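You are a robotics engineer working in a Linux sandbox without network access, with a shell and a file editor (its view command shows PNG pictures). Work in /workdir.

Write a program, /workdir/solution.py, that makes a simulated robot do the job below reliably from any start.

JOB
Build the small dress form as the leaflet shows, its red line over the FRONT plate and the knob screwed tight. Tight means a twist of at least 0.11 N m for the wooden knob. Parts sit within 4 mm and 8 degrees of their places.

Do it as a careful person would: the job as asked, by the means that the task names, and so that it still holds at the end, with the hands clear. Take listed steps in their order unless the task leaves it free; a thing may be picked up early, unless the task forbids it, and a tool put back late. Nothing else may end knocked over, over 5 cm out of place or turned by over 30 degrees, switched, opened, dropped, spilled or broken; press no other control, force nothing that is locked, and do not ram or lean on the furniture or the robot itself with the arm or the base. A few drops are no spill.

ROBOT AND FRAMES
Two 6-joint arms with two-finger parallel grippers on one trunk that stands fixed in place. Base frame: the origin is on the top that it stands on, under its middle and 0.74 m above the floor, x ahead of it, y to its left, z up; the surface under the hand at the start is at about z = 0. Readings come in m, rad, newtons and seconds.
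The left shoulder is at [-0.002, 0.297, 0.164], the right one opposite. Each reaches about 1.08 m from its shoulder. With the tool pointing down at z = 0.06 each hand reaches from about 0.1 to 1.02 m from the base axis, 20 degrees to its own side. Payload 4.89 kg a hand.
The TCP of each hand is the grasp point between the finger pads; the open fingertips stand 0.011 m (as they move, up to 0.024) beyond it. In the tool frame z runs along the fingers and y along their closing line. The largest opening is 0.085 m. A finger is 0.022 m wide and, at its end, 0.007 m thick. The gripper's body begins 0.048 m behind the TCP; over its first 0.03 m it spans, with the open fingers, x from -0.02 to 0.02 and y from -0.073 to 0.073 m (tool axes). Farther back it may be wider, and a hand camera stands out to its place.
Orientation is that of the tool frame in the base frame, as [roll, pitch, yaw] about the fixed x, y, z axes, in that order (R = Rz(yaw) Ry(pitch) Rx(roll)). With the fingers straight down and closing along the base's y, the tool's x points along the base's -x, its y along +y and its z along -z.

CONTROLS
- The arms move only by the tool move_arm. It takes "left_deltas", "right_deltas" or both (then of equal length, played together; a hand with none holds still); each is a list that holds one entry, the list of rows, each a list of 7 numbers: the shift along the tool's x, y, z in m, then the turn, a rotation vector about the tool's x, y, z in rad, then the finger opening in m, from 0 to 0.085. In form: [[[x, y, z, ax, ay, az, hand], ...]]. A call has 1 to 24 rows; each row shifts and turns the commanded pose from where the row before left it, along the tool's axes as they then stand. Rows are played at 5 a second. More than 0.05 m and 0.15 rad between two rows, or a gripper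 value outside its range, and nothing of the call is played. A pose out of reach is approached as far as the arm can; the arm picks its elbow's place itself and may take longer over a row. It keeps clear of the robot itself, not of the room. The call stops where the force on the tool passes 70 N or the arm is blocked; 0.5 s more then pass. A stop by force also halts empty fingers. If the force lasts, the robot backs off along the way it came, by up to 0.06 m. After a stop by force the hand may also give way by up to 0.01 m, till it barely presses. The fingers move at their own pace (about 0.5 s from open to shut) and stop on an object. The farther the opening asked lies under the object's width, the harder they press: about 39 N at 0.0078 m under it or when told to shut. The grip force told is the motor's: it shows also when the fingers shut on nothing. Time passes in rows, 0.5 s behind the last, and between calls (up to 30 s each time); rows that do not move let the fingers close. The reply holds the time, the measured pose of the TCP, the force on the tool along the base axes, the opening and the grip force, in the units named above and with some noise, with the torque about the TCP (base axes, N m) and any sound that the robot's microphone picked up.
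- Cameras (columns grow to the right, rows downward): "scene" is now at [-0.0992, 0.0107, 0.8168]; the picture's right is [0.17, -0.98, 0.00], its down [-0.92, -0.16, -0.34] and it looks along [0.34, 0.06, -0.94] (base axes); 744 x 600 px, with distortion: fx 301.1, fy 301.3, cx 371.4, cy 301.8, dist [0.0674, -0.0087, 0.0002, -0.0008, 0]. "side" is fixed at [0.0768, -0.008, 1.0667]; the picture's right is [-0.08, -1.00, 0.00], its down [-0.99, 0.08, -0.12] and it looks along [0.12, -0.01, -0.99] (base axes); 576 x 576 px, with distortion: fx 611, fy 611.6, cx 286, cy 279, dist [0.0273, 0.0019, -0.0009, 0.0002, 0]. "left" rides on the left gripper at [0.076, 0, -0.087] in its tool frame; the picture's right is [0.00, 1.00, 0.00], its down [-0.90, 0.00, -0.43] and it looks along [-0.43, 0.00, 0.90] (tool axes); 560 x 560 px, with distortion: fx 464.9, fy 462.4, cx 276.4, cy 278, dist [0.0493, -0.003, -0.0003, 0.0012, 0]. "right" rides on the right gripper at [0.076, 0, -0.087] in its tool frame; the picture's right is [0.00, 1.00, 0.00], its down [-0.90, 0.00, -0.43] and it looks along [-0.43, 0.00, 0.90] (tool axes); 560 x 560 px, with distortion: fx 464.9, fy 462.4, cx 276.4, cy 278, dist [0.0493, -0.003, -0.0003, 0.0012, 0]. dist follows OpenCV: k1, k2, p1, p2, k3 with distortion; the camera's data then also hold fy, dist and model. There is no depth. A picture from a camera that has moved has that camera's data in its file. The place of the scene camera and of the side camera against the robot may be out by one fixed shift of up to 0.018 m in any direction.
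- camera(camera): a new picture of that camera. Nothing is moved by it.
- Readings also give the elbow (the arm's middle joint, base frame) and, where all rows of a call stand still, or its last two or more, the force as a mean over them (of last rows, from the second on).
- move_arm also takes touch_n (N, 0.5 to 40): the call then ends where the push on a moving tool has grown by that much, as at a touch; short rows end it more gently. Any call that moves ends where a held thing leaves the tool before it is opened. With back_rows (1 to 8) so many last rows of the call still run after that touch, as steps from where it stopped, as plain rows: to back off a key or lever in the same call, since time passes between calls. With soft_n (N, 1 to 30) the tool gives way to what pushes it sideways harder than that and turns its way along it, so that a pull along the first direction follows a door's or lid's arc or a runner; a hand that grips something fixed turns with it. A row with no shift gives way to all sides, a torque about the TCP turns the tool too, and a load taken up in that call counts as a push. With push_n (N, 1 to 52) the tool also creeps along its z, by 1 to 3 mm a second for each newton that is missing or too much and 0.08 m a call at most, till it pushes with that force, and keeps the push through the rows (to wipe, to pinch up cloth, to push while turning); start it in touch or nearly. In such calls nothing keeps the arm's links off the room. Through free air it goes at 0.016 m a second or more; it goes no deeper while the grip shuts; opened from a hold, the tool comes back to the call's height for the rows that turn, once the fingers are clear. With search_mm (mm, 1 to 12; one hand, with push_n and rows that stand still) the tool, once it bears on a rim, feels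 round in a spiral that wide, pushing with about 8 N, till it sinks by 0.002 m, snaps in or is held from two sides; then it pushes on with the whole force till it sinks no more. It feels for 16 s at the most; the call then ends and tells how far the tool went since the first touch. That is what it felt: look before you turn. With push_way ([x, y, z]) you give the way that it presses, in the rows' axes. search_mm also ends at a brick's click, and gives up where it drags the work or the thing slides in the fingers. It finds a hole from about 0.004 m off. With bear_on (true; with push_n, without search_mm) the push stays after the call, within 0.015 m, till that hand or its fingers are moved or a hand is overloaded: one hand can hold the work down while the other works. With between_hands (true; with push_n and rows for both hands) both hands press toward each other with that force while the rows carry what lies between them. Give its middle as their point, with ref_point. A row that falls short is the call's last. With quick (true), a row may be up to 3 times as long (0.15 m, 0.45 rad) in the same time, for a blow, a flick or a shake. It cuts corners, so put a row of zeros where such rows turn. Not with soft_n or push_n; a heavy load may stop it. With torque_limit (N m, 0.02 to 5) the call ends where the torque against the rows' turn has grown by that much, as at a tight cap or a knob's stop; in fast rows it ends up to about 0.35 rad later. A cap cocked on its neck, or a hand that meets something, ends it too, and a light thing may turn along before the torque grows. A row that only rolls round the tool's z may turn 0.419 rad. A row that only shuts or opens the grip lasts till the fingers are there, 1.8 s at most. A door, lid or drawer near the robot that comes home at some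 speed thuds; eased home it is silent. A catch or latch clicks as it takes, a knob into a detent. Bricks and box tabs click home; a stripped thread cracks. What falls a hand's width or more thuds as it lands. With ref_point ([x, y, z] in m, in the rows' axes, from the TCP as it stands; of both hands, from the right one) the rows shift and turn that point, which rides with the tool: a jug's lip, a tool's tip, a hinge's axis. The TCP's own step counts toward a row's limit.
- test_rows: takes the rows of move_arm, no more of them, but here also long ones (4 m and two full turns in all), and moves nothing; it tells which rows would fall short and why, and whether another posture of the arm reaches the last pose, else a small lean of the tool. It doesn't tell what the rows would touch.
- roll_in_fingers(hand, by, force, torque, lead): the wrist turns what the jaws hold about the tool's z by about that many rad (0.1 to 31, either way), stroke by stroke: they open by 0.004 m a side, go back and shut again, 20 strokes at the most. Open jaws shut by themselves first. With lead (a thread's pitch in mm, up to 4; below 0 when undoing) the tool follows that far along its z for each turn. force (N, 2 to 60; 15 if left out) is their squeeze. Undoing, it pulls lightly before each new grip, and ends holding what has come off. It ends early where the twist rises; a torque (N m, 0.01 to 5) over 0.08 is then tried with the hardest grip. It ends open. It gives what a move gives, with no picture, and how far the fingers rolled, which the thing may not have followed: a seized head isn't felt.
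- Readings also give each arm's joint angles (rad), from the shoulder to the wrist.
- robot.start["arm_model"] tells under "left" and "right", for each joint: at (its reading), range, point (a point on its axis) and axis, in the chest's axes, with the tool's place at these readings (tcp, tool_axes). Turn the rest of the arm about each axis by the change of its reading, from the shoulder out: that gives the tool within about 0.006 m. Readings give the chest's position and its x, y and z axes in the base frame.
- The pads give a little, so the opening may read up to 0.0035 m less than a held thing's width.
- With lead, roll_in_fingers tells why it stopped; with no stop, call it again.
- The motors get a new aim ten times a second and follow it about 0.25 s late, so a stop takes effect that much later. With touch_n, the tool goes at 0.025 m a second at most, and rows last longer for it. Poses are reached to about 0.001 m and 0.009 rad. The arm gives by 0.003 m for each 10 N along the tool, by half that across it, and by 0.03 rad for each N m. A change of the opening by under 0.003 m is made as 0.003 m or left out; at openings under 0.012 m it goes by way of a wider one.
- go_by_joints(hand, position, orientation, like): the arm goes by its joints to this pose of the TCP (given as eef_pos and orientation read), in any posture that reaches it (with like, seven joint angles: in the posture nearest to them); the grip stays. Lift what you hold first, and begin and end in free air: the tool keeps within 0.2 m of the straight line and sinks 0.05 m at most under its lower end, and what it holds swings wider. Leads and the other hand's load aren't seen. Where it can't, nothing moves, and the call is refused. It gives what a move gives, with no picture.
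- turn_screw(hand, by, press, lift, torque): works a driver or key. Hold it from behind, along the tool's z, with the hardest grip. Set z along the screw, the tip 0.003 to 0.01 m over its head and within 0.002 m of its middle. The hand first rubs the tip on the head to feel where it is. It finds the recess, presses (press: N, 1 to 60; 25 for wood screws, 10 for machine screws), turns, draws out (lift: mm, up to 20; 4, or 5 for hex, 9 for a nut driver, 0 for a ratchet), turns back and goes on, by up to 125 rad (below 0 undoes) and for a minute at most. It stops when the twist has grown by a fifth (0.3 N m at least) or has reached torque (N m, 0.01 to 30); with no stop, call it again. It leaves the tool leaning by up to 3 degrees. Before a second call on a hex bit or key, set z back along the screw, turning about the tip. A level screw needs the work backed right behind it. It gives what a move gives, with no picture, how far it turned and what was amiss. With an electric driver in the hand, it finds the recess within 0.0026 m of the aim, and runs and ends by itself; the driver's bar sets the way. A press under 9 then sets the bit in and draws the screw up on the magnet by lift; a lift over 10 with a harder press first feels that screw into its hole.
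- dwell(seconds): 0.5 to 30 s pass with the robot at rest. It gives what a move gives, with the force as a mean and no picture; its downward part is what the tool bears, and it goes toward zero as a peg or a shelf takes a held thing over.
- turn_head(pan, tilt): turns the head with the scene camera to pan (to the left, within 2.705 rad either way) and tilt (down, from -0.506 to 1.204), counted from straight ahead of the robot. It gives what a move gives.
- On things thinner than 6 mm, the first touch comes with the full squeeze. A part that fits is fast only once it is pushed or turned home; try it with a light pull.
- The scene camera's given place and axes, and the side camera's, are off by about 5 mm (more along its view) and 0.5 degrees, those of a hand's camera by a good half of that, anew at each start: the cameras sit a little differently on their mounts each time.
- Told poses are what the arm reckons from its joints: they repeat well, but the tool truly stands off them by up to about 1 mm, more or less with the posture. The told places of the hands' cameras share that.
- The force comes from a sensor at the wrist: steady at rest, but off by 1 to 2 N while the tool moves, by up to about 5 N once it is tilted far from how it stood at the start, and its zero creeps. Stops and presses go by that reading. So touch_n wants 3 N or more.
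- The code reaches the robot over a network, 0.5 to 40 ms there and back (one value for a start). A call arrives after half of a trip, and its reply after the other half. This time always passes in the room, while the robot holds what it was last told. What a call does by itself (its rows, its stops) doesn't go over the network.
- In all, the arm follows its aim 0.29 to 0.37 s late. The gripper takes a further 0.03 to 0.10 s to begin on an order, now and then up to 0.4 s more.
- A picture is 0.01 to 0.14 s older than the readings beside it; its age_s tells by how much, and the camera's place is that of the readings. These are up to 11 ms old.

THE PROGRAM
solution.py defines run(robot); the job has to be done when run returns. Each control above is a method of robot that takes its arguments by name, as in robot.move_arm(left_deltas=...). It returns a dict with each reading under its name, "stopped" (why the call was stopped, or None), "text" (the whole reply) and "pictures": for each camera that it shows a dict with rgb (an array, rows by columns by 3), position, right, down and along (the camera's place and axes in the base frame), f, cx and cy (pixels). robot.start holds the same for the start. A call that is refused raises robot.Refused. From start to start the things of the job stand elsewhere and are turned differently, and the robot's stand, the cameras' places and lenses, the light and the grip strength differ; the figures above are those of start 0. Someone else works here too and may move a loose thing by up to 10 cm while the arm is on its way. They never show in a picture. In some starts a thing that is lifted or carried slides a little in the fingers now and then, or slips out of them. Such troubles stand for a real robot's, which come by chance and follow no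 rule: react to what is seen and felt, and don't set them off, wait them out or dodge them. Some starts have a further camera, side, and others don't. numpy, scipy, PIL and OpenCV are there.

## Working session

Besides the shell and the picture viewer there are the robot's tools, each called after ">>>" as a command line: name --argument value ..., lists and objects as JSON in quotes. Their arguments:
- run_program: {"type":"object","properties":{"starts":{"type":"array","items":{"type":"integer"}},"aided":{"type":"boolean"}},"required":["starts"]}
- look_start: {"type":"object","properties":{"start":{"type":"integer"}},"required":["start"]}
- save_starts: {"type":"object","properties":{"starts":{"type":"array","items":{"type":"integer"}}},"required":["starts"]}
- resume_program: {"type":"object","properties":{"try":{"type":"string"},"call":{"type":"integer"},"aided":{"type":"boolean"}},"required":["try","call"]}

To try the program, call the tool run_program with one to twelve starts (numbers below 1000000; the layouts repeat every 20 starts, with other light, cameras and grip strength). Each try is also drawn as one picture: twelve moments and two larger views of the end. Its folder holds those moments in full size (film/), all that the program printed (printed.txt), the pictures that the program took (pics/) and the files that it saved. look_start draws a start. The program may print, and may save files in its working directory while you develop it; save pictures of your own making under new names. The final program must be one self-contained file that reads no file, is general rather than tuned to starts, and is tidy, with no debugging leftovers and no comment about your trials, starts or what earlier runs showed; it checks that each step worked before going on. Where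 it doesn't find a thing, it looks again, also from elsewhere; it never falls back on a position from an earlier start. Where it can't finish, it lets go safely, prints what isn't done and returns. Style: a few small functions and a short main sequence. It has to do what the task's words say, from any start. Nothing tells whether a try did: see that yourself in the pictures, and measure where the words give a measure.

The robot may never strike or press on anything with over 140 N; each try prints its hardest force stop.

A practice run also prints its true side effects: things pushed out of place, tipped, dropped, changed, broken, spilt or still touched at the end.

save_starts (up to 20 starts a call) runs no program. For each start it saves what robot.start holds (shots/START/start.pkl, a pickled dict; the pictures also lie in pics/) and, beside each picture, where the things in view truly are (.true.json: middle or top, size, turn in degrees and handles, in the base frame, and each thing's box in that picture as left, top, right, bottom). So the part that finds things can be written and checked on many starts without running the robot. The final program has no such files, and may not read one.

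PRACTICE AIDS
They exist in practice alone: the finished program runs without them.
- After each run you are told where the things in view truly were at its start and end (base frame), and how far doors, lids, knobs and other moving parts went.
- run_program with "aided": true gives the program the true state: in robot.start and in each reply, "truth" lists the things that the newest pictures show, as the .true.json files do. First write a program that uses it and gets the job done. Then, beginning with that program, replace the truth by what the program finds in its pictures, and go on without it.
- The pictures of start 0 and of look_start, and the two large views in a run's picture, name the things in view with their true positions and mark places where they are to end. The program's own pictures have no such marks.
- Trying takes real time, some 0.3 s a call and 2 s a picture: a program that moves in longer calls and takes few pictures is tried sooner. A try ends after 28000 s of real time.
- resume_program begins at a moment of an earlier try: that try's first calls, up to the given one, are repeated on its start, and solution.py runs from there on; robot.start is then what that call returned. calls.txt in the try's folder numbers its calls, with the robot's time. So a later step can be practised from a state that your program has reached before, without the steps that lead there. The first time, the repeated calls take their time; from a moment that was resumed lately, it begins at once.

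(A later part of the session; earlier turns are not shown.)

```bash
cd /workdir; python3 -c "
import json,glob,pickle
for i in range(20):
    t=json.load(open(f'shots/{i}/pics/000_scene.true.json'))
    s=pickle.load(open(f'shots/{i}/start.pkl','rb'))
    print('---',i, list(s['pictures']), s['left_eef_pos'], s['right_eef_pos'], s['chest position'], s['head pan, tilt'])
    for th in t['things']:
        print('   ',th['name'].ljust(20),th['centre'],th['size'],th['yaw'],th['tilt'],th['foot_top_z'])
"
```

```text
--- 0 ['scene', 'right', 'left', 'side'] [0.3712, 0.1125, 0.3542] [0.4427, -0.3442, 0.2635] [0.0001, -0.0001, 0.1641] [0.175, 1.22]
    iron foot            [0.173, 0.028, 0.019] [0.12, 0.12, 0.037] -86.0 0 [0.0, 0.037]
    square pole          [0.181, 0.293, 0.131] [0.01, 0.01, 0.246] -90.0 0 [0.008, 0.254]
    pin dish             [0.164, 0.19, 0.021] [0.058, 0.058, 0.014] -90.0 0 [0.014, 0.028]
    wooden column        [0.069, 0.293, 0.029] [0.028, 0.028, 0.042] -90.0 0 [0.008, 0.05]
    hip piece            [0.139, -0.089, 0.033] [0.086, 0.054, 0.05] -86.0 0 [0.008, 0.058]
    waist piece          [0.141, -0.192, 0.022] [0.066, 0.044, 0.028] -88.0 0 [0.008, 0.036]
    bust piece           [0.28, -0.086, 0.046] [0.094, 0.053, 0.076] -86.0 65 [0.004, 0.087]
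    neck plate           [0.064, 0.225, 0.013] [0.03, 0.03, 0.01] -90.0 0 [0.008, 0.018]
    arm                  [0.223, -0.213, 0.083] [0.028, 0.021, 0.122] -88.0 4 [0.021, 0.145]
    arm                  [0.274, -0.211, 0.083] [0.028, 0.021, 0.122] -88.0 5 [0.021, 0.145]
    wooden knob          [0.064, 0.159, 0.022] [0.027, 0.027, 0.028] -90.0 0 [0.008, 0.036]
    dress form leaflet   [0.394, 0.0, 0.133] [0.42, 0.193, 0.265] -91.0 0 [0.0, 0.265]
    body parts board     [0.19, -0.138, 0.067] [0.21, 0.2, 0.134] -88.0 0 [0.0, 0.134]
    stand parts board    [0.119, 0.225, 0.017] [0.21, 0.2, 0.034] -90.0 0 [0.0, 0.034]
--- 1 ['scene', 'right', 'left', 'side'] [0.3835, 0.0626, 0.3375] [0.3858, -0.2764, 0.2696] [0.0002, -0.0001, 0.1639] [0.04, 1.215]
    iron foot            [0.146, 0.018, 0.019] [0.12, 0.12, 0.037] -83.0 0 [0.0, 0.037]
    square pole          [0.177, 0.29, 0.131] [0.01, 0.01, 0.246] -92.0 0 [0.008, 0.254]
    pin dish             [0.157, 0.188, 0.021] [0.058, 0.058, 0.014] -92.0 0 [0.014, 0.028]
    wooden column        [0.065, 0.294, 0.029] [0.028, 0.028, 0.042] -92.0 0 [0.008, 0.05]
    hip piece            [0.098, -0.129, 0.033] [0.086, 0.054, 0.05] -97.0 0 [0.008, 0.058]
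    waist piece          [0.084, -0.232, 0.022] [0.066, 0.044, 0.028] -97.0 0 [0.008, 0.036]
    bust piece           [0.192, -0.144, 0.046] [0.094, 0.053, 0.076] -97.0 0 [0.008, 0.084]
    neck plate           [0.058, 0.226, 0.013] [0.03, 0.03, 0.01] -92.0 0 [0.008, 0.018]
    arm                  [0.162, -0.266, 0.083] [0.028, 0.021, 0.122] -97.0 4 [0.021, 0.145]
    arm                  [0.211, -0.272, 0.083] [0.028, 0.021, 0.122] -97.0 4 [0.021, 0.145]
    wooden knob          [0.056, 0.16, 0.022] [0.027, 0.027, 0.028] -92.0 0 [0.008, 0.036]
    dress form leaflet   [0.374, -0.011, 0.133] [0.42, 0.193, 0.265] -83.0 0 [0.0, 0.265]
    body parts board     [0.141, -0.187, 0.067] [0.21, 0.2, 0.134] -97.0 0 [0.0, 0.134]
--- 2 ['scene', 'right', 'left', 'side'] [0.3857, 0.0484, 0.3298] [0.2908, -0.2573, 0.2686] [0.0, -0.0001, 0.164] [-0.04, 1.129]
    iron foot            [0.141, -0.008, 0.019] [0.12, 0.12, 0.037] -81.0 0 [0.0, 0.037]
    square pole          [0.181, 0.293, 0.131] [0.01, 0.01, 0.246] -90.0 0 [0.008, 0.254]
    pin dish             [0.164, 0.19, 0.021] [0.058, 0.058, 0.014] -90.0 0 [0.014, 0.028]
    wooden column        [0.069, 0.293, 0.029] [0.028, 0.028, 0.042] -90.0 0 [0.008, 0.05]
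    hip piece            [0.093, -0.167, 0.033] [0.086, 0.054, 0.05] -95.0 0 [0.008, 0.058]
    waist piece          [0.082, -0.271, 0.022] [0.066, 0.044, 0.028] -95.0 0 [0.008, 0.036]
    bust piece           [0.187, -0.18, 0.046] [0.094, 0.053, 0.076] -96.0 0 [0.008, 0.084]
    neck plate           [0.064, 0.225, 0.013] [0.03, 0.03, 0.01] -90.0 0 [0.008, 0.018]
    arm                  [0.159, -0.302, 0.083] [0.028, 0.021, 0.122] -95.0 4 [0.021, 0.144]
    arm                  [0.21, -0.307, 0.083] [0.028, 0.021, 0.122] -95.0 4 [0.021, 0.145]
    wooden knob          [0.064, 0.159, 0.022] [0.027, 0.027, 0.028] -90.0 0 [0.008, 0.036]
    dress form leaflet   [0.388, 0.001, 0.133] [0.42, 0.193, 0.265] -84.0 0 [0.0, 0.265]
    body parts board     [0.138, -0.224, 0.067] [0.21, 0.2, 0.134] -95.0 0 [0.0, 0.134]
--- 3 ['scene', 'right', 'left', 'side'] [0.5602, 0.0374, 0.2665] [0.6355, -0.1352, 0.272] [-0.0, -0.0001, 0.1641] [-0.068, 1.229]
    iron foot            [0.146, -0.012, 0.019] [0.12, 0.12, 0.037] -80.0 0 [0.0, 0.037]
    square pole          [0.182, 0.293, 0.131] [0.01, 0.01, 0.246] -92.0 0 [0.008, 0.254]
    pin dish             [0.162, 0.191, 0.021] [0.058, 0.058, 0.014] -92.0 0 [0.014, 0.028]
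    wooden column        [0.07, 0.297, 0.029] [0.028, 0.028, 0.042] -92.0 0 [0.008, 0.05]
    hip piece            [0.08, -0.184, 0.033] [0.086, 0.054, 0.05] -91.0 0 [0.008, 0.058]
    waist piece          [0.076, -0.288, 0.022] [0.066, 0.044, 0.028] -91.0 0 [0.008, 0.036]
    bust piece           [0.175, -0.19, 0.046] [0.094, 0.053, 0.076] -91.0 0 [0.008, 0.084]
    neck plate           [0.063, 0.229, 0.013] [0.03, 0.03, 0.01] -92.0 0 [0.008, 0.018]
    arm                  [0.157, -0.314, 0.083] [0.028, 0.021, 0.122] -91.0 4 [0.021, 0.145]
    arm                  [0.207, -0.315, 0.083] [0.028, 0.021, 0.122] -91.0 4 [0.021, 0.145]
    wooden knob          [0.061, 0.163, 0.022] [0.027, 0.027, 0.028] -92.0 0 [0.008, 0.036]
    dress form leaflet   [0.409, 0.013, 0.133] [0.42, 0.193, 0.265] -101.0 0 [0.0, 0.265]
--- 4 ['scene', 'right', 'left', 'side'] [0.3883, -0.0013, 0.3158] [0.2879, -0.2604, 0.3245] [-0.0001, 0.0, 0.1641] [-0.047, 1.239]
    iron foot            [0.143, -0.026, 0.019] [0.12, 0.12, 0.037] -100.0 0 [0.0, 0.037]
    square pole          [0.181, 0.293, 0.131] [0.01, 0.01, 0.246] -90.0 0 [0.008, 0.254]
    pin dish             [0.164, 0.19, 0.021] [0.058, 0.058, 0.014] -90.0 0 [0.014, 0.028]
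    wooden column        [0.069, 0.293, 0.029] [0.028, 0.028, 0.042] -90.0 0 [0.008, 0.05]
    hip piece            [0.08, -0.184, 0.033] [0.086, 0.054, 0.05] -89.0 0 [0.008, 0.058]
    waist piece          [0.083, -0.288, 0.022] [0.066, 0.044, 0.028] -86.0 0 [0.008, 0.036]
    bust piece           [0.176, -0.184, 0.046] [0.094, 0.053, 0.076] -89.0 0 [0.008, 0.084]
    neck plate           [0.064, 0.225, 0.013] [0.03, 0.03, 0.01] -90.0 0 [0.008, 0.018]
    arm                  [0.165, -0.308, 0.083] [0.028, 0.021, 0.122] -88.0 4 [0.021, 0.145]
    arm                  [0.215, -0.307, 0.083] [0.028, 0.021, 0.122] -88.0 4 [0.021, 0.145]
    wooden knob          [0.064, 0.159, 0.022] [0.027, 0.027, 0.028] -90.0 0 [0.008, 0.036]
    dress form leaflet   [0.401, 0.037, 0.133] [0.42, 0.193, 0.265] -85.0 0 [0.0, 0.265]
    body parts board     [0.133, -0.233, 0.067] [0.21, 0.2, 0.134] -88.0 0 [0.0, 0.134]
--- 5 ['scene', 'right', 'left', 'side'] [0.6101, 0.0813, 0.2326] [0.2987, -0.2486, 0.286] [-0.0001, 0.0001, 0.1639] [-0.087, 1.026]
    iron foot            [0.174, 0.019, 0.019] [0.12, 0.12, 0.037] -71.0 0 [0.0, 0.037]
    square pole          [0.18, 0.297, 0.131] [0.01, 0.01, 0.246] -86.0 0 [0.008, 0.254]
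    pin dish             [0.17, 0.193, 0.021] [0.058, 0.058, 0.014] -86.0 0 [0.014, 0.028]
    wooden column        [0.068, 0.289, 0.029] [0.028, 0.028, 0.042] -86.0 0 [0.008, 0.05]
    hip piece            [0.069, -0.156, 0.033] [0.086, 0.054, 0.05] -86.0 0 [0.008, 0.058]
    waist piece          [0.076, -0.259, 0.022] [0.066, 0.044, 0.028] -86.0 0 [0.008, 0.036]
    bust piece           [0.164, -0.153, 0.046] [0.094, 0.053, 0.076] -86.0 0 [0.008, 0.084]
    neck plate           [0.068, 0.221, 0.013] [0.03, 0.03, 0.01] -86.0 0 [0.008, 0.018]
    arm                  [0.157, -0.278, 0.083] [0.028, 0.021, 0.122] -86.0 4 [0.021, 0.145]
    arm                  [0.209, -0.274, 0.083] [0.028, 0.021, 0.122] -86.0 4 [0.021, 0.145]
    wooden knob          [0.073, 0.155, 0.022] [0.027, 0.027, 0.028] -86.0 0 [0.008, 0.036]
    dress form leaflet   [0.396, -0.018, 0.133] [0.42, 0.193, 0.265] -95.0 0 [0.0, 0.265]
    body parts board     [0.124, -0.204, 0.067] [0.21, 0.2, 0.134] -85.0 0 [0.0, 0.134]
--- 6 ['scene', 'right', 'left', 'side'] [0.4742, 0.0216, 0.2744] [0.305, -0.2405, 0.2781] [0.0, 0.0001, 0.1639] [-0.028, 1.197]
    iron foot            [0.154, 0.0, 0.019] [0.12, 0.12, 0.037] -124.0 0 [0.0, 0.037]
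    square pole          [0.181, 0.293, 0.131] [0.01, 0.01, 0.246] -90.0 0 [0.008, 0.254]
    pin dish             [0.164, 0.19, 0.021] [0.058, 0.058, 0.014] -90.0 0 [0.014, 0.028]
    wooden column        [0.069, 0.293, 0.029] [0.028, 0.028, 0.042] -90.0 0 [0.008, 0.05]
    hip piece            [0.082, -0.187, 0.033] [0.086, 0.054, 0.05] -91.0 0 [0.008, 0.058]
    waist piece          [0.077, -0.29, 0.022] [0.066, 0.044, 0.028] -92.0 0 [0.008, 0.036]
    bust piece           [0.176, -0.193, 0.046] [0.094, 0.053, 0.076] -91.0 0 [0.008, 0.084]
    neck plate           [0.064, 0.225, 0.013] [0.03, 0.03, 0.01] -90.0 0 [0.008, 0.018]
    arm                  [0.158, -0.317, 0.083] [0.028, 0.021, 0.122] -91.0 4 [0.021, 0.145]
    arm                  [0.208, -0.318, 0.083] [0.028, 0.021, 0.122] -91.0 4 [0.021, 0.145]
    wooden knob          [0.064, 0.159, 0.022] [0.027, 0.027, 0.028] -90.0 0 [0.008, 0.036]
    dress form leaflet   [0.39, 0.007, 0.133] [0.42, 0.193, 0.265] -101.0 0 [0.0, 0.265]
    body parts board     [0.131, -0.24, 0.067] [0.21, 0.2, 0.134] -91.0 0 [0.0, 0.134]
--- 7 ['scene', 'right', 'left', 'side'] [0.5571, 0.0692, 0.2327] [0.2889, -0.2595, 0.2928] [0.0, 0.0, 0.1639] [0.056, 1.25]
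    iron foot            [0.169, 0.014, 0.019] [0.12, 0.12, 0.037] -76.0 0 [0.0, 0.037]
    square pole          [0.181, 0.293, 0.131] [0.01, 0.01, 0.246] -90.0 0 [0.008, 0.254]
    pin dish             [0.164, 0.19, 0.021] [0.058, 0.058, 0.014] -90.0 0 [0.014, 0.028]
    wooden column        [0.069, 0.293, 0.029] [0.028, 0.028, 0.042] -90.0 0 [0.008, 0.05]
    hip piece            [0.053, -0.177, 0.033] [0.086, 0.054, 0.05] -76.0 0 [0.008, 0.058]
    waist piece          [0.077, -0.278, 0.022] [0.066, 0.044, 0.028] -76.0 0 [0.008, 0.036]
    bust piece           [0.146, -0.158, 0.046] [0.094, 0.053, 0.076] -76.0 0 [0.008, 0.084]
    neck plate           [0.064, 0.225, 0.013] [0.03, 0.03, 0.01] -90.0 0 [0.008, 0.018]
    arm                  [0.161, -0.282, 0.083] [0.028, 0.021, 0.122] -76.0 4 [0.021, 0.144]
    arm                  [0.209, -0.27, 0.083] [0.028, 0.021, 0.122] -76.0 3 [0.021, 0.144]
    wooden knob          [0.064, 0.159, 0.022] [0.027, 0.027, 0.028] -90.0 0 [0.008, 0.036]
    dress form leaflet   [0.365, 0.01, 0.133] [0.42, 0.193, 0.265] -92.0 0 [0.0, 0.265]
    body parts board     [0.115, -0.215, 0.067] [0.21, 0.2, 0.134] -76.0 0 [0.0, 0.134]
--- 8 ['scene', 'right', 'left', 'side'] [0.5584, -0.0556, 0.3097] [0.2784, -0.271, 0.3195] [-0.0002, -0.0001, 0.1641] [-0.042, 1.229]
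    iron foot            [0.146, -0.027, 0.019] [0.12, 0.12, 0.037] -79.0 0 [0.0, 0.037]
    square pole          [0.179, 0.298, 0.131] [0.01, 0.01, 0.246] -94.0 0 [0.008, 0.254]
    pin dish             [0.154, 0.196, 0.021] [0.058, 0.058, 0.014] -94.0 0 [0.014, 0.028]
    wooden column        [0.067, 0.306, 0.029] [0.028, 0.028, 0.042] -94.0 0 [0.008, 0.05]
    hip piece            [0.106, -0.187, 0.033] [0.086, 0.054, 0.05] -97.0 0 [0.008, 0.058]
    waist piece          [0.092, -0.29, 0.022] [0.066, 0.044, 0.028] -99.0 0 [0.008, 0.036]
    bust piece           [0.199, -0.202, 0.046] [0.094, 0.053, 0.076] -97.0 0 [0.008, 0.084]
    neck plate           [0.057, 0.238, 0.013] [0.03, 0.03, 0.01] -94.0 0 [0.008, 0.018]
    arm                  [0.17, -0.324, 0.083] [0.028, 0.021, 0.122] -97.0 4 [0.021, 0.145]
    arm                  [0.22, -0.329, 0.083] [0.028, 0.021, 0.122] -97.0 4 [0.021, 0.145]
    wooden knob          [0.052, 0.173, 0.022] [0.027, 0.027, 0.028] -94.0 0 [0.008, 0.036]
    dress form leaflet   [0.396, -0.032, 0.133] [0.42, 0.193, 0.265] -103.0 0 [0.0, 0.265]
    body parts board     [0.15, -0.245, 0.067] [0.21, 0.2, 0.134] -97.0 0 [0.0, 0.134]
--- 9 ['scene', 'right', 'left', 'side'] [0.3864, -0.0411, 0.2545] [0.5132, -0.2817, 0.2723] [-0.0001, 0.0, 0.164] [0.129, 1.185]
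    iron foot            [0.157, -0.025, 0.019] [0.12, 0.12, 0.037] -82.0 0 [0.0, 0.037]
    square pole          [0.177, 0.302, 0.131] [0.01, 0.01, 0.246] -93.0 0 [0.008, 0.254]
    pin dish             [0.156, 0.2, 0.021] [0.058, 0.058, 0.014] -93.0 0 [0.014, 0.028]
    wooden column        [0.066, 0.307, 0.029] [0.028, 0.028, 0.042] -93.0 0 [0.008, 0.05]
    hip piece            [0.146, -0.192, 0.033] [0.086, 0.054, 0.05] -89.0 0 [0.008, 0.058]
    waist piece          [0.146, -0.296, 0.022] [0.066, 0.044, 0.028] -89.0 0 [0.008, 0.036]
    bust piece           [0.241, -0.196, 0.046] [0.094, 0.053, 0.076] -89.0 0 [0.008, 0.084]
    neck plate           [0.057, 0.24, 0.013] [0.03, 0.03, 0.01] -93.0 0 [0.008, 0.018]
    arm                  [0.227, -0.319, 0.083] [0.028, 0.021, 0.122] -89.0 4 [0.021, 0.145]
    arm                  [0.276, -0.319, 0.083] [0.028, 0.021, 0.122] -89.0 4 [0.021, 0.144]
    wooden knob          [0.054, 0.174, 0.022] [0.027, 0.027, 0.028] -93.0 0 [0.008, 0.036]
    dress form leaflet   [0.409, -0.024, 0.133] [0.42, 0.193, 0.265] -93.0 0 [0.0, 0.265]
    body parts board     [0.196, -0.244, 0.067] [0.21, 0.2, 0.134] -89.0 0 [0.0, 0.134]
--- 10 ['scene', 'right', 'left', 'side'] [0.3865, 0.0377, 0.3219] [0.3729, -0.2942, 0.2867] [0.0, 0.0, 0.164] [0.066, 1.222]
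    iron foot            [0.168, 0.003, 0.019] [0.12, 0.12, 0.037] -105.0 0 [0.0, 0.037]
    square pole          [0.182, 0.291, 0.131] [0.01, 0.01, 0.246] -89.0 0 [0.008, 0.254]
    pin dish             [0.167, 0.188, 0.021] [0.058, 0.058, 0.014] -89.0 0 [0.014, 0.028]
    wooden column        [0.07, 0.289, 0.029] [0.028, 0.028, 0.042] -89.0 0 [0.008, 0.05]
    hip piece            [0.086, -0.154, 0.033] [0.086, 0.054, 0.05] -90.0 0 [0.008, 0.058]
    waist piece          [0.087, -0.258, 0.022] [0.066, 0.044, 0.028] -88.0 0 [0.008, 0.036]
    bust piece           [0.181, -0.156, 0.046] [0.094, 0.053, 0.076] -89.0 0 [0.008, 0.084]
    neck plate           [0.066, 0.221, 0.013] [0.03, 0.03, 0.01] -89.0 0 [0.008, 0.018]
    arm                  [0.169, -0.281, 0.083] [0.028, 0.021, 0.122] -88.0 4 [0.021, 0.145]
    arm                  [0.218, -0.279, 0.083] [0.028, 0.021, 0.122] -88.0 4 [0.021, 0.145]
    wooden knob          [0.067, 0.155, 0.022] [0.027, 0.027, 0.028] -89.0 0 [0.008, 0.036]
    dress form leaflet   [0.403, -0.035, 0.133] [0.42, 0.193, 0.265] -79.0 0 [0.0, 0.265]
    body parts board     [0.137, -0.205, 0.067] [0.21, 0.2, 0.134] -88.0 0 [0.0, 0.134]
--- 11 ['scene', 'right', 'left', 'side'] [0.6101, 0.0732, 0.2327] [0.3282, -0.2073, 0.3241] [0.0, 0.0001, 0.1639] [0.11, 1.22]
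    iron foot            [0.138, 0.028, 0.019] [0.12, 0.12, 0.037] -88.0 0 [0.0, 0.037]
    square pole          [0.181, 0.293, 0.131] [0.01, 0.01, 0.246] -90.0 0 [0.008, 0.254]
    pin dish             [0.164, 0.19, 0.021] [0.058, 0.058, 0.014] -90.0 0 [0.014, 0.028]
    wooden column        [0.069, 0.293, 0.029] [0.028, 0.028, 0.042] -90.0 0 [0.008, 0.05]
    hip piece            [0.105, -0.16, 0.033] [0.086, 0.054, 0.05] -92.0 0 [0.008, 0.058]
    waist piece          [0.101, -0.265, 0.022] [0.066, 0.044, 0.028] -92.0 0 [0.008, 0.036]
    bust piece           [0.2, -0.167, 0.046] [0.094, 0.053, 0.076] -92.0 0 [0.008, 0.084]
    neck plate           [0.064, 0.225, 0.013] [0.03, 0.03, 0.01] -90.0 0 [0.008, 0.018]
    arm                  [0.179, -0.291, 0.083] [0.028, 0.021, 0.122] -92.0 4 [0.021, 0.144]
    arm                  [0.23, -0.292, 0.083] [0.028, 0.021, 0.122] -92.0 4 [0.021, 0.145]
    wooden knob          [0.064, 0.159, 0.022] [0.027, 0.027, 0.028] -90.0 0 [0.008, 0.036]
    dress form leaflet   [0.39, -0.013, 0.133] [0.42, 0.193, 0.265] -86.0 0 [0.0, 0.265]
    body parts board     [0.154, -0.214, 0.067] [0.21, 0.2, 0.134] -92.0 0 [0.0, 0.134]
--- 12 ['scene', 'right', 'left', 'side'] [0.3879, 0.0188, 0.3262] [0.6347, -0.1349, 0.2718] [-0.0, -0.0001, 0.1639] [-0.016, 1.246]
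    iron foot            [0.162, -0.038, 0.019] [0.12, 0.12, 0.037] -86.0 0 [0.0, 0.037]
    square pole          [0.182, 0.291, 0.131] [0.01, 0.01, 0.246] -90.0 0 [0.008, 0.254]
    pin dish             [0.164, 0.188, 0.021] [0.058, 0.058, 0.014] -90.0 0 [0.014, 0.028]
    wooden column        [0.07, 0.292, 0.029] [0.028, 0.028, 0.042] -90.0 0 [0.008, 0.05]
    hip piece            [0.073, -0.176, 0.033] [0.086, 0.054, 0.05] -89.0 0 [0.008, 0.058]
    waist piece          [0.074, -0.28, 0.022] [0.066, 0.044, 0.028] -89.0 0 [0.008, 0.036]
    bust piece           [0.168, -0.178, 0.046] [0.094, 0.053, 0.076] -88.0 0 [0.008, 0.084]
    neck plate           [0.064, 0.224, 0.013] [0.03, 0.03, 0.01] -90.0 0 [0.008, 0.018]
    arm                  [0.155, -0.302, 0.083] [0.028, 0.021, 0.122] -88.0 4 [0.021, 0.144]
    arm                  [0.205, -0.301, 0.083] [0.028, 0.021, 0.122] -88.0 4 [0.021, 0.144]
    wooden knob          [0.064, 0.158, 0.022] [0.027, 0.027, 0.028] -90.0 0 [0.008, 0.036]
    dress form leaflet   [0.375, -0.037, 0.133] [0.42, 0.193, 0.265] -82.0 0 [0.0, 0.265]
--- 13 ['scene', 'right', 'left', 'side'] [0.6204, 0.0614, 0.2882] [0.3853, -0.4075, 0.2769] [0.0002, 0.0, 0.1642] [0.068, 1.183]
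    iron foot            [0.151, -0.006, 0.019] [0.12, 0.12, 0.037] -118.0 0 [0.0, 0.037]
    square pole          [0.182, 0.303, 0.131] [0.01, 0.01, 0.246] -90.0 0 [0.008, 0.254]
    pin dish             [0.166, 0.2, 0.021] [0.058, 0.058, 0.014] -90.0 0 [0.014, 0.028]
    hip piece            [0.25, -0.274, 0.033] [0.086, 0.054, 0.05] -63.0 0 [0.008, 0.058]
    waist piece          [0.296, -0.367, 0.022] [0.066, 0.044, 0.028] -63.0 0 [0.008, 0.036]
    bust piece           [0.337, -0.234, 0.046] [0.094, 0.053, 0.076] -62.0 0 [0.008, 0.084]
    neck plate           [0.066, 0.234, 0.013] [0.03, 0.03, 0.01] -90.0 0 [0.008, 0.018]
    arm                  [0.378, -0.352, 0.083] [0.028, 0.021, 0.122] -63.0 4 [0.021, 0.144]
    arm                  [0.422, -0.33, 0.083] [0.028, 0.021, 0.122] -63.0 4 [0.021, 0.144]
    wooden knob          [0.066, 0.168, 0.022] [0.027, 0.027, 0.028] -90.0 0 [0.008, 0.036]
    body parts board     [0.318, -0.297, 0.067] [0.21, 0.2, 0.134] -63.0 0 [0.0, 0.134]
    dress form leaflet   [0.417, 0.046, 0.133] [0.42, 0.193, 0.265] -77.0 0 [0.0, 0.265]
--- 14 ['scene', 'right', 'left', 'side'] [0.5565, 0.0713, 0.3051] [0.2801, -0.2701, 0.2863] [0.0, 0.0, 0.164] [0.044, 1.185]
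    iron foot            [0.158, -0.026, 0.019] [0.12, 0.12, 0.037] -107.0 0 [0.0, 0.037]
    square pole          [0.181, 0.293, 0.131] [0.01, 0.01, 0.246] -90.0 0 [0.008, 0.254]
    pin dish             [0.164, 0.19, 0.021] [0.058, 0.058, 0.014] -90.0 0 [0.014, 0.028]
    wooden column        [0.069, 0.293, 0.029] [0.028, 0.028, 0.042] -90.0 0 [0.008, 0.05]
    hip piece            [0.073, -0.176, 0.033] [0.086, 0.054, 0.05] -89.0 0 [0.008, 0.058]
    waist piece          [0.074, -0.28, 0.022] [0.066, 0.044, 0.028] -89.0 0 [0.008, 0.036]
    bust piece           [0.168, -0.178, 0.046] [0.094, 0.053, 0.076] -88.0 0 [0.008, 0.084]
    neck plate           [0.064, 0.225, 0.013] [0.03, 0.03, 0.01] -90.0 0 [0.008, 0.018]
    arm                  [0.156, -0.302, 0.083] [0.028, 0.021, 0.122] -88.0 4 [0.021, 0.144]
    arm                  [0.206, -0.3, 0.083] [0.028, 0.021, 0.122] -88.0 4 [0.021, 0.144]
    wooden knob          [0.064, 0.159, 0.022] [0.027, 0.027, 0.028] -90.0 0 [0.008, 0.036]
    dress form leaflet   [0.412, 0.006, 0.133] [0.42, 0.193, 0.265] -97.0 0 [0.0, 0.265]
    body parts board     [0.125, -0.227, 0.067] [0.21, 0.2, 0.134] -88.0 0 [0.0, 0.134]
--- 15 ['scene', 'right', 'left', 'side'] [0.3842, 0.0579, 0.3274] [0.3637, -0.3054, 0.3588] [-0.0001, 0.0001, 0.1643] [0.014, 1.208]
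    iron foot            [0.143, 0.024, 0.019] [0.12, 0.12, 0.037] -80.0 0 [0.0, 0.037]
    square pole          [0.181, 0.303, 0.131] [0.01, 0.01, 0.246] -90.0 0 [0.008, 0.254]
    pin dish             [0.163, 0.2, 0.021] [0.058, 0.058, 0.014] -90.0 0 [0.014, 0.028]
    wooden column        [0.069, 0.303, 0.029] [0.028, 0.028, 0.042] -90.0 0 [0.008, 0.05]
    hip piece            [0.11, -0.187, 0.033] [0.086, 0.054, 0.05] -96.0 0 [0.008, 0.058]
    waist piece          [0.097, -0.29, 0.022] [0.066, 0.044, 0.028] -96.0 0 [0.008, 0.036]
    bust piece           [0.204, -0.201, 0.046] [0.094, 0.053, 0.076] -96.0 0 [0.008, 0.084]
    neck plate           [0.063, 0.235, 0.013] [0.03, 0.03, 0.01] -90.0 0 [0.008, 0.018]
    arm                  [0.174, -0.322, 0.083] [0.028, 0.021, 0.122] -96.0 3 [0.021, 0.144]
    arm                  [0.225, -0.328, 0.083] [0.028, 0.021, 0.122] -96.0 4 [0.021, 0.145]
    wooden knob          [0.063, 0.169, 0.022] [0.027, 0.027, 0.028] -90.0 0 [0.008, 0.036]
    dress form leaflet   [0.368, -0.006, 0.133] [0.42, 0.193, 0.265] -84.0 0 [0.0, 0.265]
    body parts board     [0.154, -0.244, 0.067] [0.21, 0.2, 0.134] -96.0 0 [0.0, 0.134]
--- 16 ['scene', 'right', 'left', 'side'] [0.5604, -0.0111, 0.232] [0.3808, -0.2835, 0.3604] [-0.0001, -0.0, 0.1641] [-0.003, 1.225]
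    iron foot            [0.139, 0.008, 0.019] [0.12, 0.12, 0.037] -93.0 0 [0.0, 0.037]
    square pole          [0.175, 0.295, 0.131] [0.01, 0.01, 0.246] -92.0 0 [0.008, 0.254]
    pin dish             [0.155, 0.193, 0.021] [0.058, 0.058, 0.014] -92.0 0 [0.014, 0.028]
    wooden column        [0.063, 0.299, 0.029] [0.028, 0.028, 0.042] -92.0 0 [0.008, 0.05]
    hip piece            [0.091, -0.182, 0.033] [0.086, 0.054, 0.05] -69.0 0 [0.008, 0.058]
    waist piece          [0.126, -0.28, 0.022] [0.066, 0.044, 0.028] -69.0 0 [0.008, 0.036]
    bust piece           [0.181, -0.151, 0.046] [0.094, 0.053, 0.076] -71.0 0 [0.008, 0.084]
    neck plate           [0.056, 0.231, 0.013] [0.03, 0.03, 0.01] -92.0 0 [0.008, 0.018]
    arm                  [0.21, -0.273, 0.083] [0.028, 0.021, 0.122] -69.0 4 [0.021, 0.145]
    arm                  [0.256, -0.256, 0.083] [0.028, 0.021, 0.122] -69.0 4 [0.021, 0.144]
    wooden knob          [0.054, 0.165, 0.022] [0.027, 0.027, 0.028] -92.0 0 [0.008, 0.036]
    dress form leaflet   [0.386, -0.008, 0.133] [0.42, 0.193, 0.265] -99.0 0 [0.0, 0.265]
    body parts board     [0.156, -0.212, 0.067] [0.21, 0.2, 0.134] -69.0 0 [0.0, 0.134]
--- 17 ['scene', 'right', 'left', 'side'] [0.5596, 0.0332, 0.2741] [0.2815, -0.2667, 0.3307] [-0.0001, -0.0, 0.1643] [0.105, 1.086]
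    iron foot            [0.169, -0.01, 0.019] [0.12, 0.12, 0.037] -76.0 0 [0.0, 0.037]
    square pole          [0.181, 0.293, 0.131] [0.01, 0.01, 0.246] -90.0 0 [0.008, 0.254]
    pin dish             [0.164, 0.19, 0.021] [0.058, 0.058, 0.014] -90.0 0 [0.014, 0.028]
    wooden column        [0.069, 0.293, 0.029] [0.028, 0.028, 0.042] -90.0 0 [0.008, 0.05]
    hip piece            [0.076, -0.156, 0.033] [0.086, 0.054, 0.05] -89.0 0 [0.008, 0.058]
    waist piece          [0.077, -0.26, 0.022] [0.066, 0.044, 0.028] -89.0 0 [0.008, 0.036]
    bust piece           [0.171, -0.158, 0.046] [0.094, 0.053, 0.076] -89.0 0 [0.008, 0.084]
    neck plate           [0.064, 0.225, 0.013] [0.03, 0.03, 0.01] -90.0 0 [0.008, 0.018]
    arm                  [0.157, -0.283, 0.083] [0.028, 0.021, 0.122] -89.0 3 [0.021, 0.144]
    arm                  [0.207, -0.281, 0.083] [0.028, 0.021, 0.122] -89.0 3 [0.021, 0.144]
    wooden knob          [0.064, 0.159, 0.022] [0.027, 0.027, 0.028] -90.0 0 [0.008, 0.036]
    dress form leaflet   [0.359, -0.003, 0.133] [0.42, 0.193, 0.265] -91.0 0 [0.0, 0.265]
    body parts board     [0.127, -0.207, 0.067] [0.21, 0.2, 0.134] -89.0 0 [0.0, 0.134]
--- 18 ['scene', 'right', 'left', 'side'] [0.3816, 0.072, 0.3413] [0.28, -0.2698, 0.3566] [-0.0, 0.0001, 0.1641] [0.068, 1.229]
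    iron foot            [0.147, -0.003, 0.019] [0.12, 0.12, 0.037] -72.0 0 [0.0, 0.037]
    square pole          [0.182, 0.293, 0.131] [0.01, 0.01, 0.246] -92.0 0 [0.008, 0.254]
    pin dish             [0.161, 0.19, 0.021] [0.058, 0.058, 0.014] -92.0 0 [0.014, 0.028]
    wooden column        [0.07, 0.297, 0.029] [0.028, 0.028, 0.042] -92.0 0 [0.008, 0.05]
    hip piece            [0.094, -0.16, 0.033] [0.086, 0.054, 0.05] -92.0 0 [0.008, 0.058]
    waist piece          [0.088, -0.264, 0.022] [0.066, 0.044, 0.028] -93.0 0 [0.008, 0.036]
    bust piece           [0.189, -0.169, 0.046] [0.094, 0.053, 0.076] -93.0 0 [0.008, 0.084]
    neck plate           [0.062, 0.229, 0.013] [0.03, 0.03, 0.01] -92.0 0 [0.008, 0.018]
    arm                  [0.166, -0.292, 0.083] [0.028, 0.021, 0.122] -93.0 4 [0.021, 0.144]
    arm                  [0.216, -0.294, 0.083] [0.028, 0.021, 0.122] -93.0 4 [0.021, 0.144]
    wooden knob          [0.06, 0.163, 0.022] [0.027, 0.027, 0.028] -92.0 0 [0.008, 0.036]
    dress form leaflet   [0.388, -0.02, 0.133] [0.42, 0.193, 0.265] -104.0 0 [0.0, 0.265]
    body parts board     [0.142, -0.215, 0.067] [0.21, 0.2, 0.134] -93.0 0 [0.0, 0.134]
--- 19 ['scene', 'right', 'left', 'side'] [0.4733, 0.0385, 0.3015] [0.6533, -0.2819, 0.2727] [-0.0002, 0.0002, 0.1638] [0.068, 1.204]
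    iron foot            [0.182, 0.011, 0.019] [0.12, 0.12, 0.037] -113.0 0 [0.0, 0.037]
    square pole          [0.231, 0.293, 0.131] [0.01, 0.01, 0.246] -90.0 0 [0.008, 0.254]
    pin dish             [0.214, 0.19, 0.021] [0.058, 0.058, 0.014] -90.0 0 [0.014, 0.028]
    wooden column        [0.119, 0.293, 0.029] [0.028, 0.028, 0.042] -90.0 0 [0.008, 0.05]
    hip piece            [0.109, -0.16, 0.033] [0.086, 0.054, 0.05] -101.0 0 [0.008, 0.058]
    waist piece          [0.087, -0.262, 0.022] [0.066, 0.044, 0.028] -101.0 0 [0.008, 0.036]
    bust piece           [0.202, -0.183, 0.046] [0.094, 0.053, 0.076] -101.0 0 [0.008, 0.084]
    neck plate           [0.114, 0.225, 0.013] [0.03, 0.03, 0.01] -90.0 0 [0.008, 0.018]
    arm                  [0.161, -0.302, 0.083] [0.028, 0.021, 0.122] -101.0 3 [0.021, 0.144]
    arm                  [0.21, -0.311, 0.083] [0.028, 0.021, 0.122] -101.0 3 [0.021, 0.144]
    wooden knob          [0.114, 0.159, 0.022] [0.027, 0.027, 0.028] -90.0 0 [0.008, 0.036]
    dress form leaflet   [0.454, 0.028, 0.133] [0.42, 0.193, 0.265] -98.0 0 [0.0, 0.265]
```

```bash
cd /workdir; python3 -c "
from PIL import Image
ims=[Image.open(f'shots/{i}/pics/000_side.png').convert('RGB') for i in range(20)]
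for k in range(2):
    W=Image.new('RGB',(4*480,3*480))
    for j,im in enumerate(ims[k*10:k*10+10]):
        W.paste(im.resize((480,480)),((j%4)*480,(j//4)*480))
    W.save(f'pics/side_{k}.png')
"
```

```text
(no output)
```

View /workdir/pics/side_0.png

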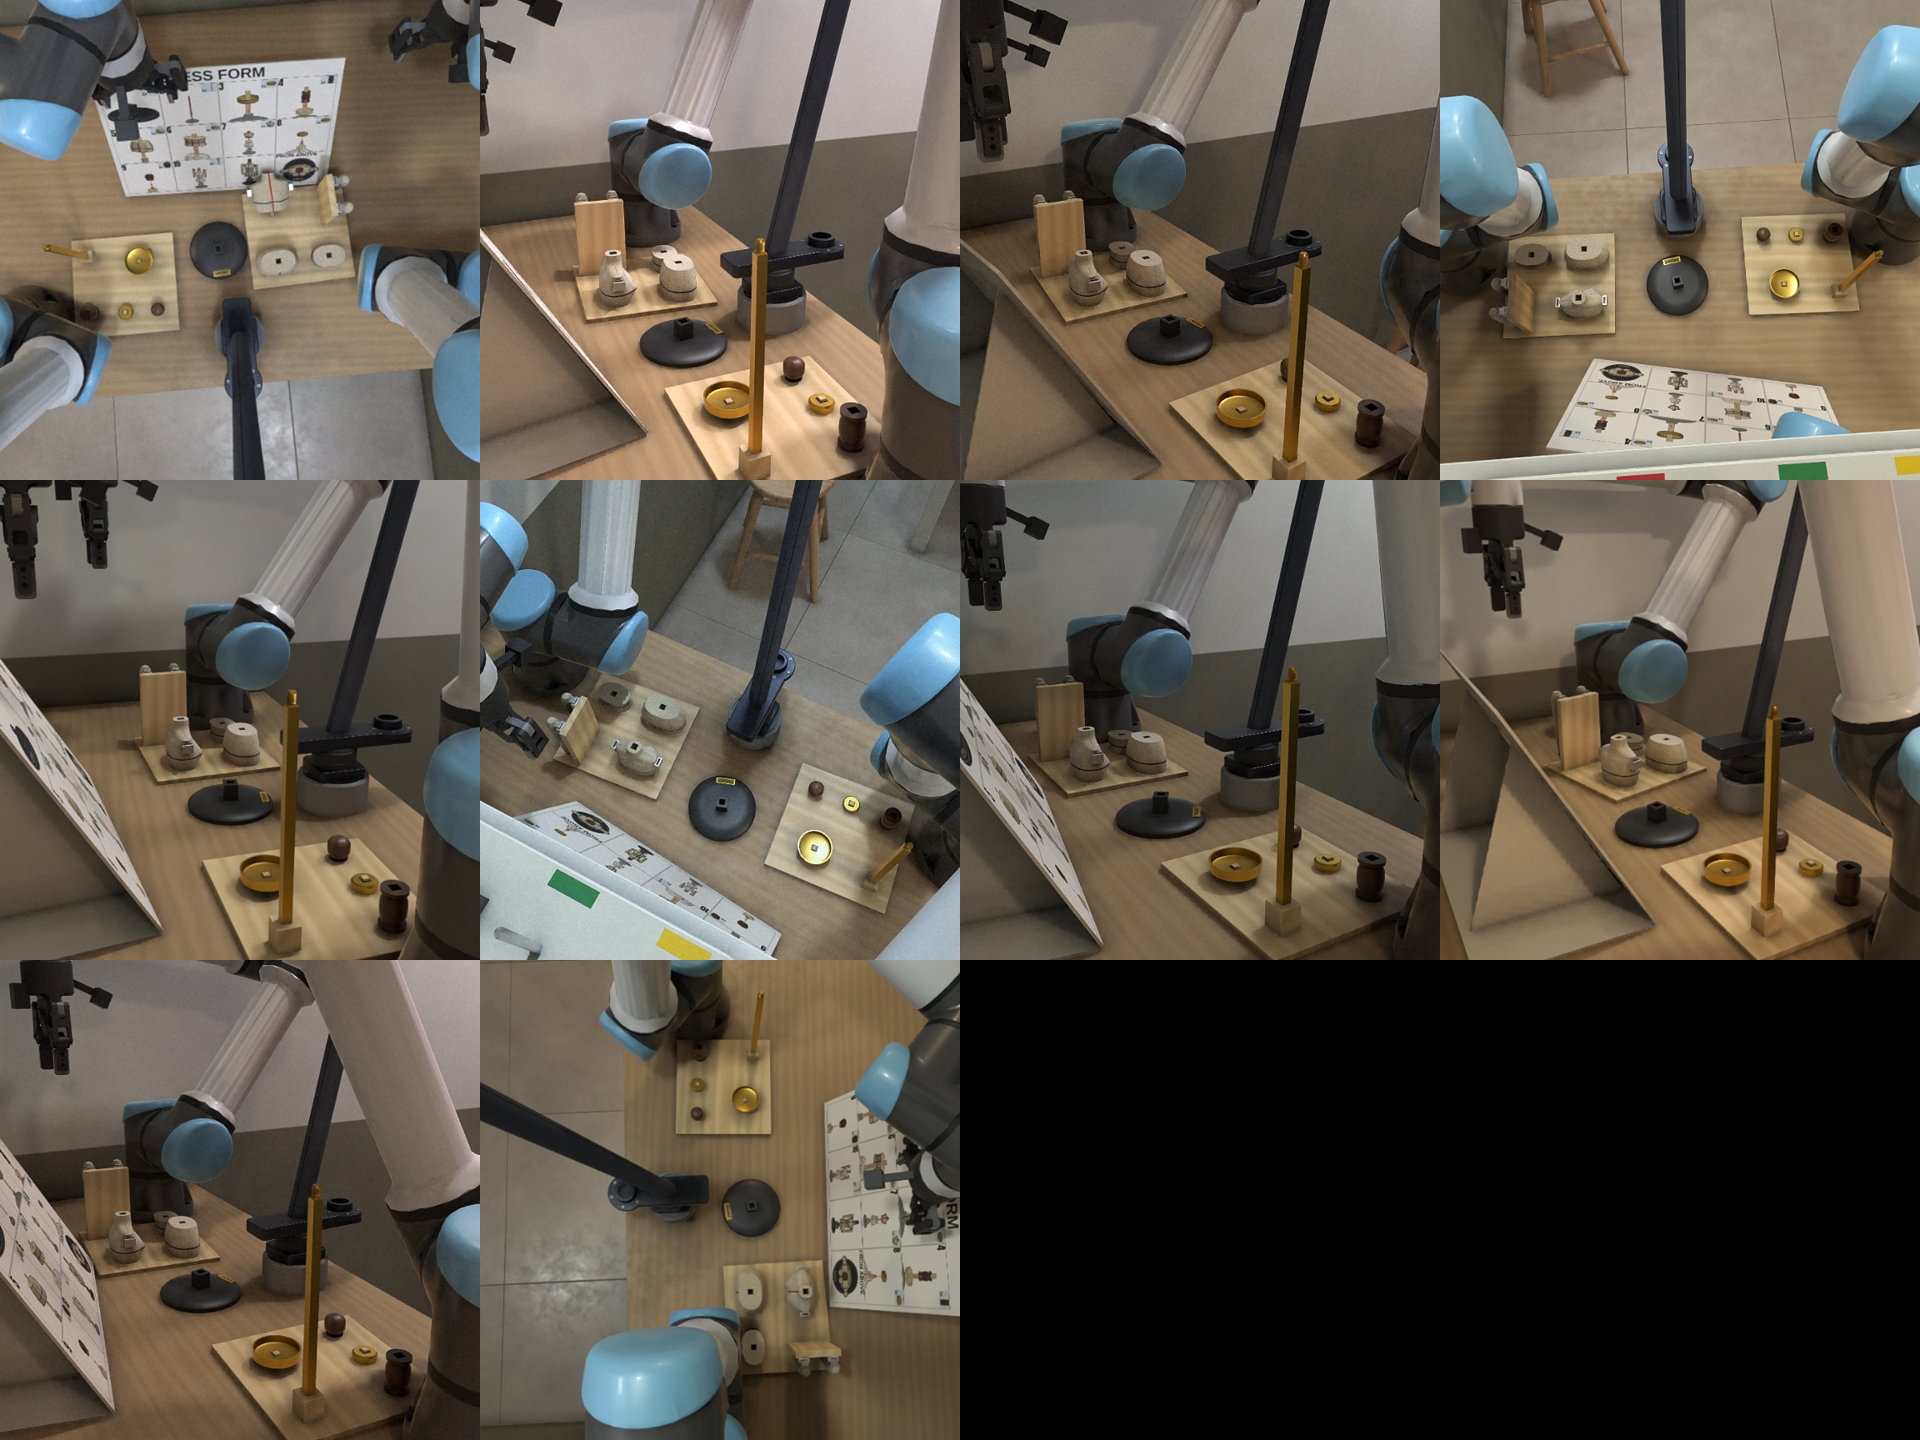

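View /workdir/pics/side_1.png

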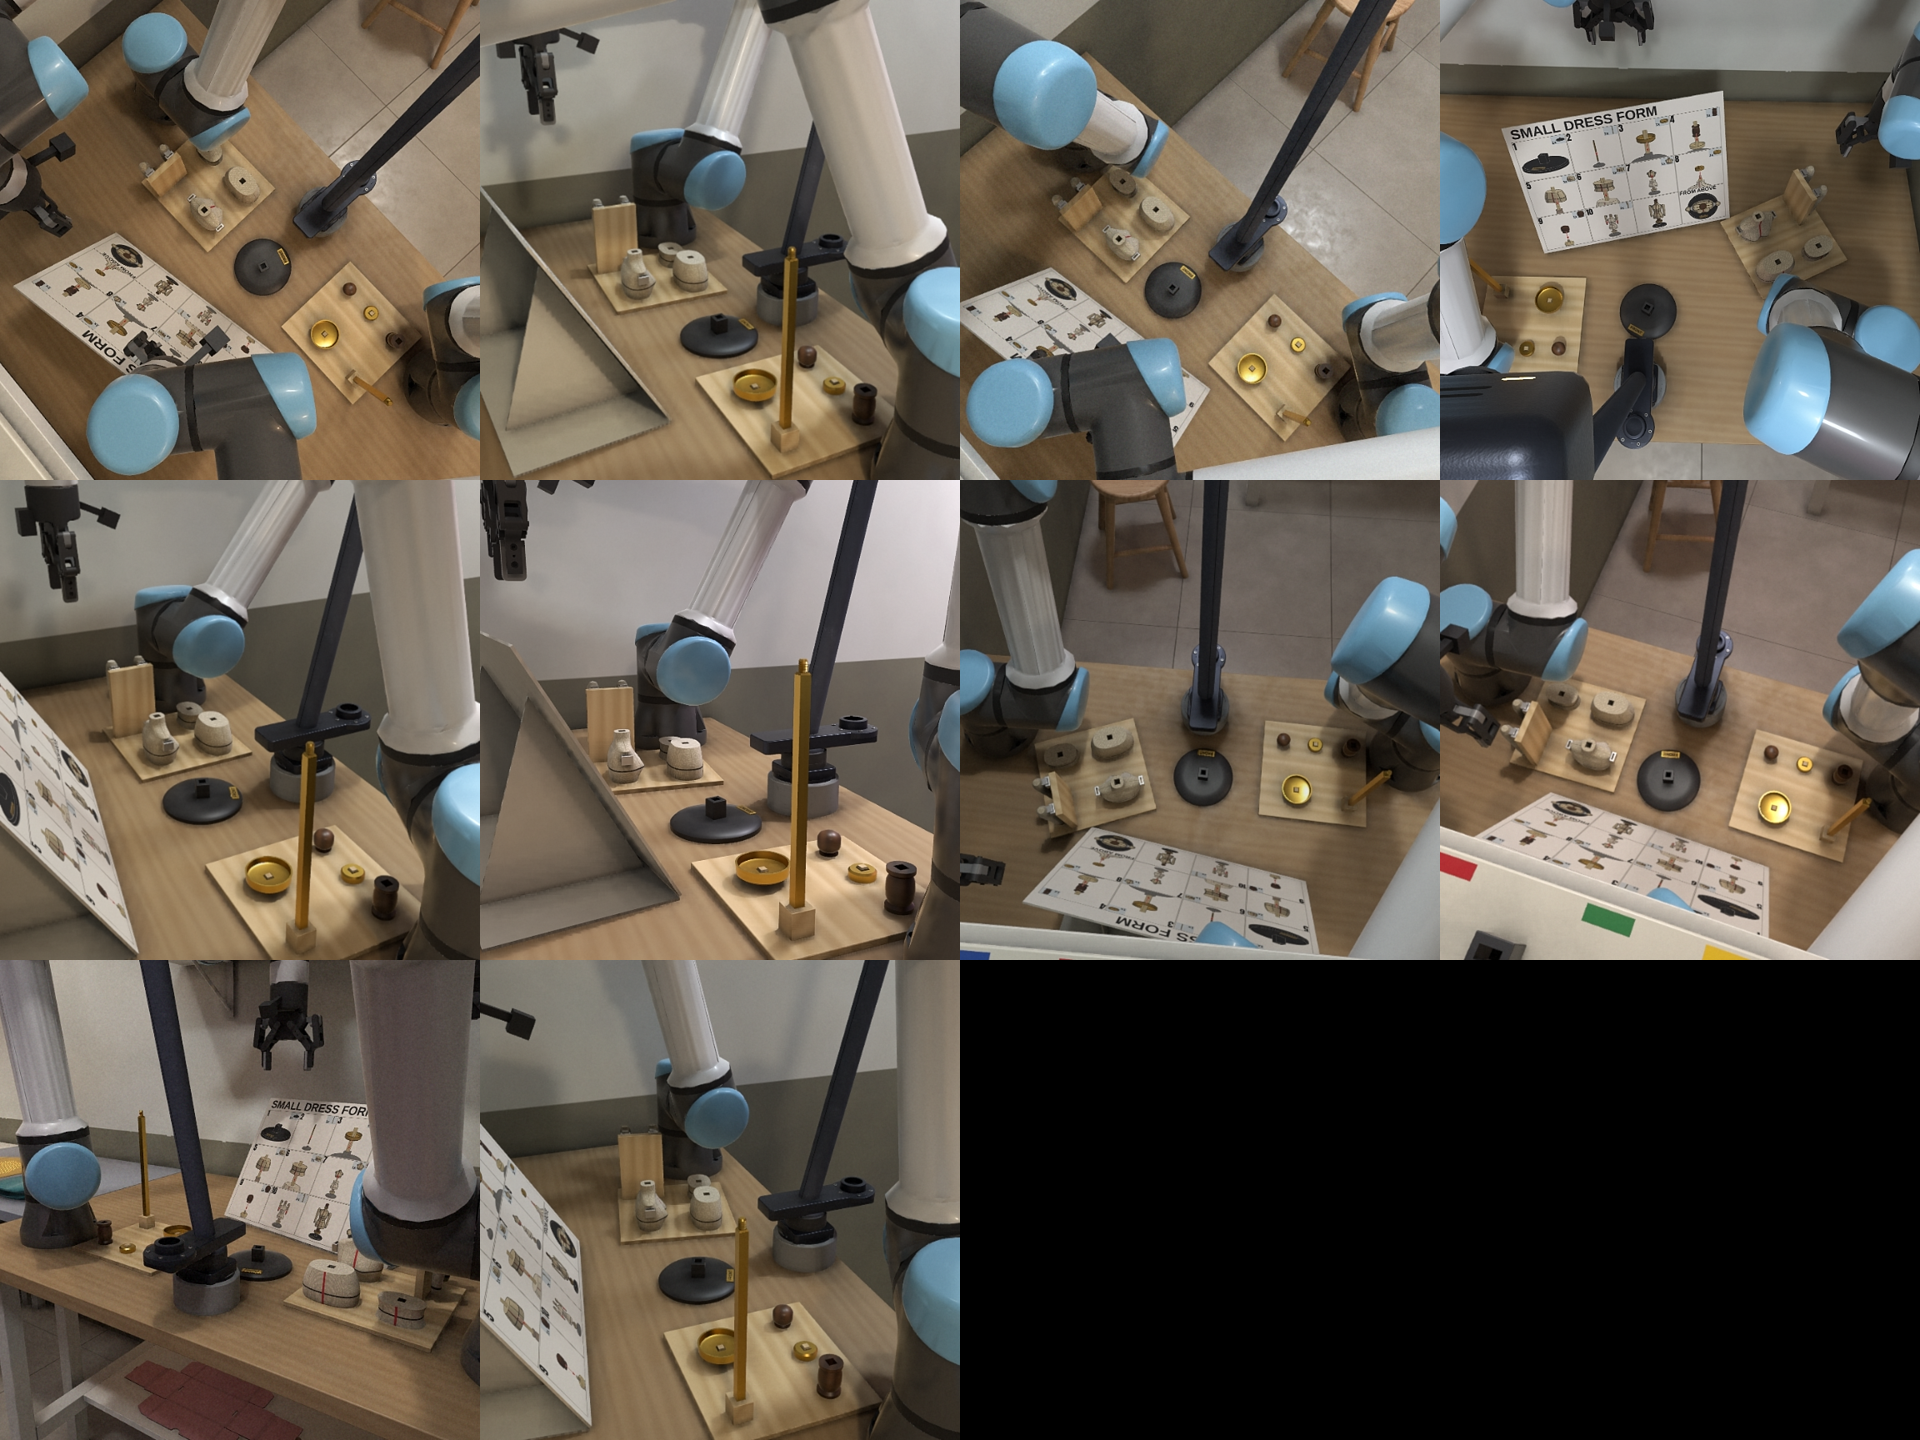

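```bash
cd /workdir; python3 -c "
from PIL import Image
ims=[Image.open(f'shots/{i}/pics/000_side.png').convert('RGB') for i in (18,15)]
W=Image.new('RGB',(2*1000,1000))
for j,im in enumerate(ims): W.paste(im.resize((1000,1000),Image.LANCZOS),(j*1000,0))
W.save('pics/a.png')
ims=[Image.open(f'shots/{i}/pics/000_scene.png').convert('RGB') for i in range(20)]
W=Image.new('RGB',(5*400,4*330))
for j,im in enumerate(ims): W.paste(im.crop((172,120,572,450)),((j%5)*400,(j//5)*330))
W.save('pics/b.png')
"
```

```text
(no output)
```

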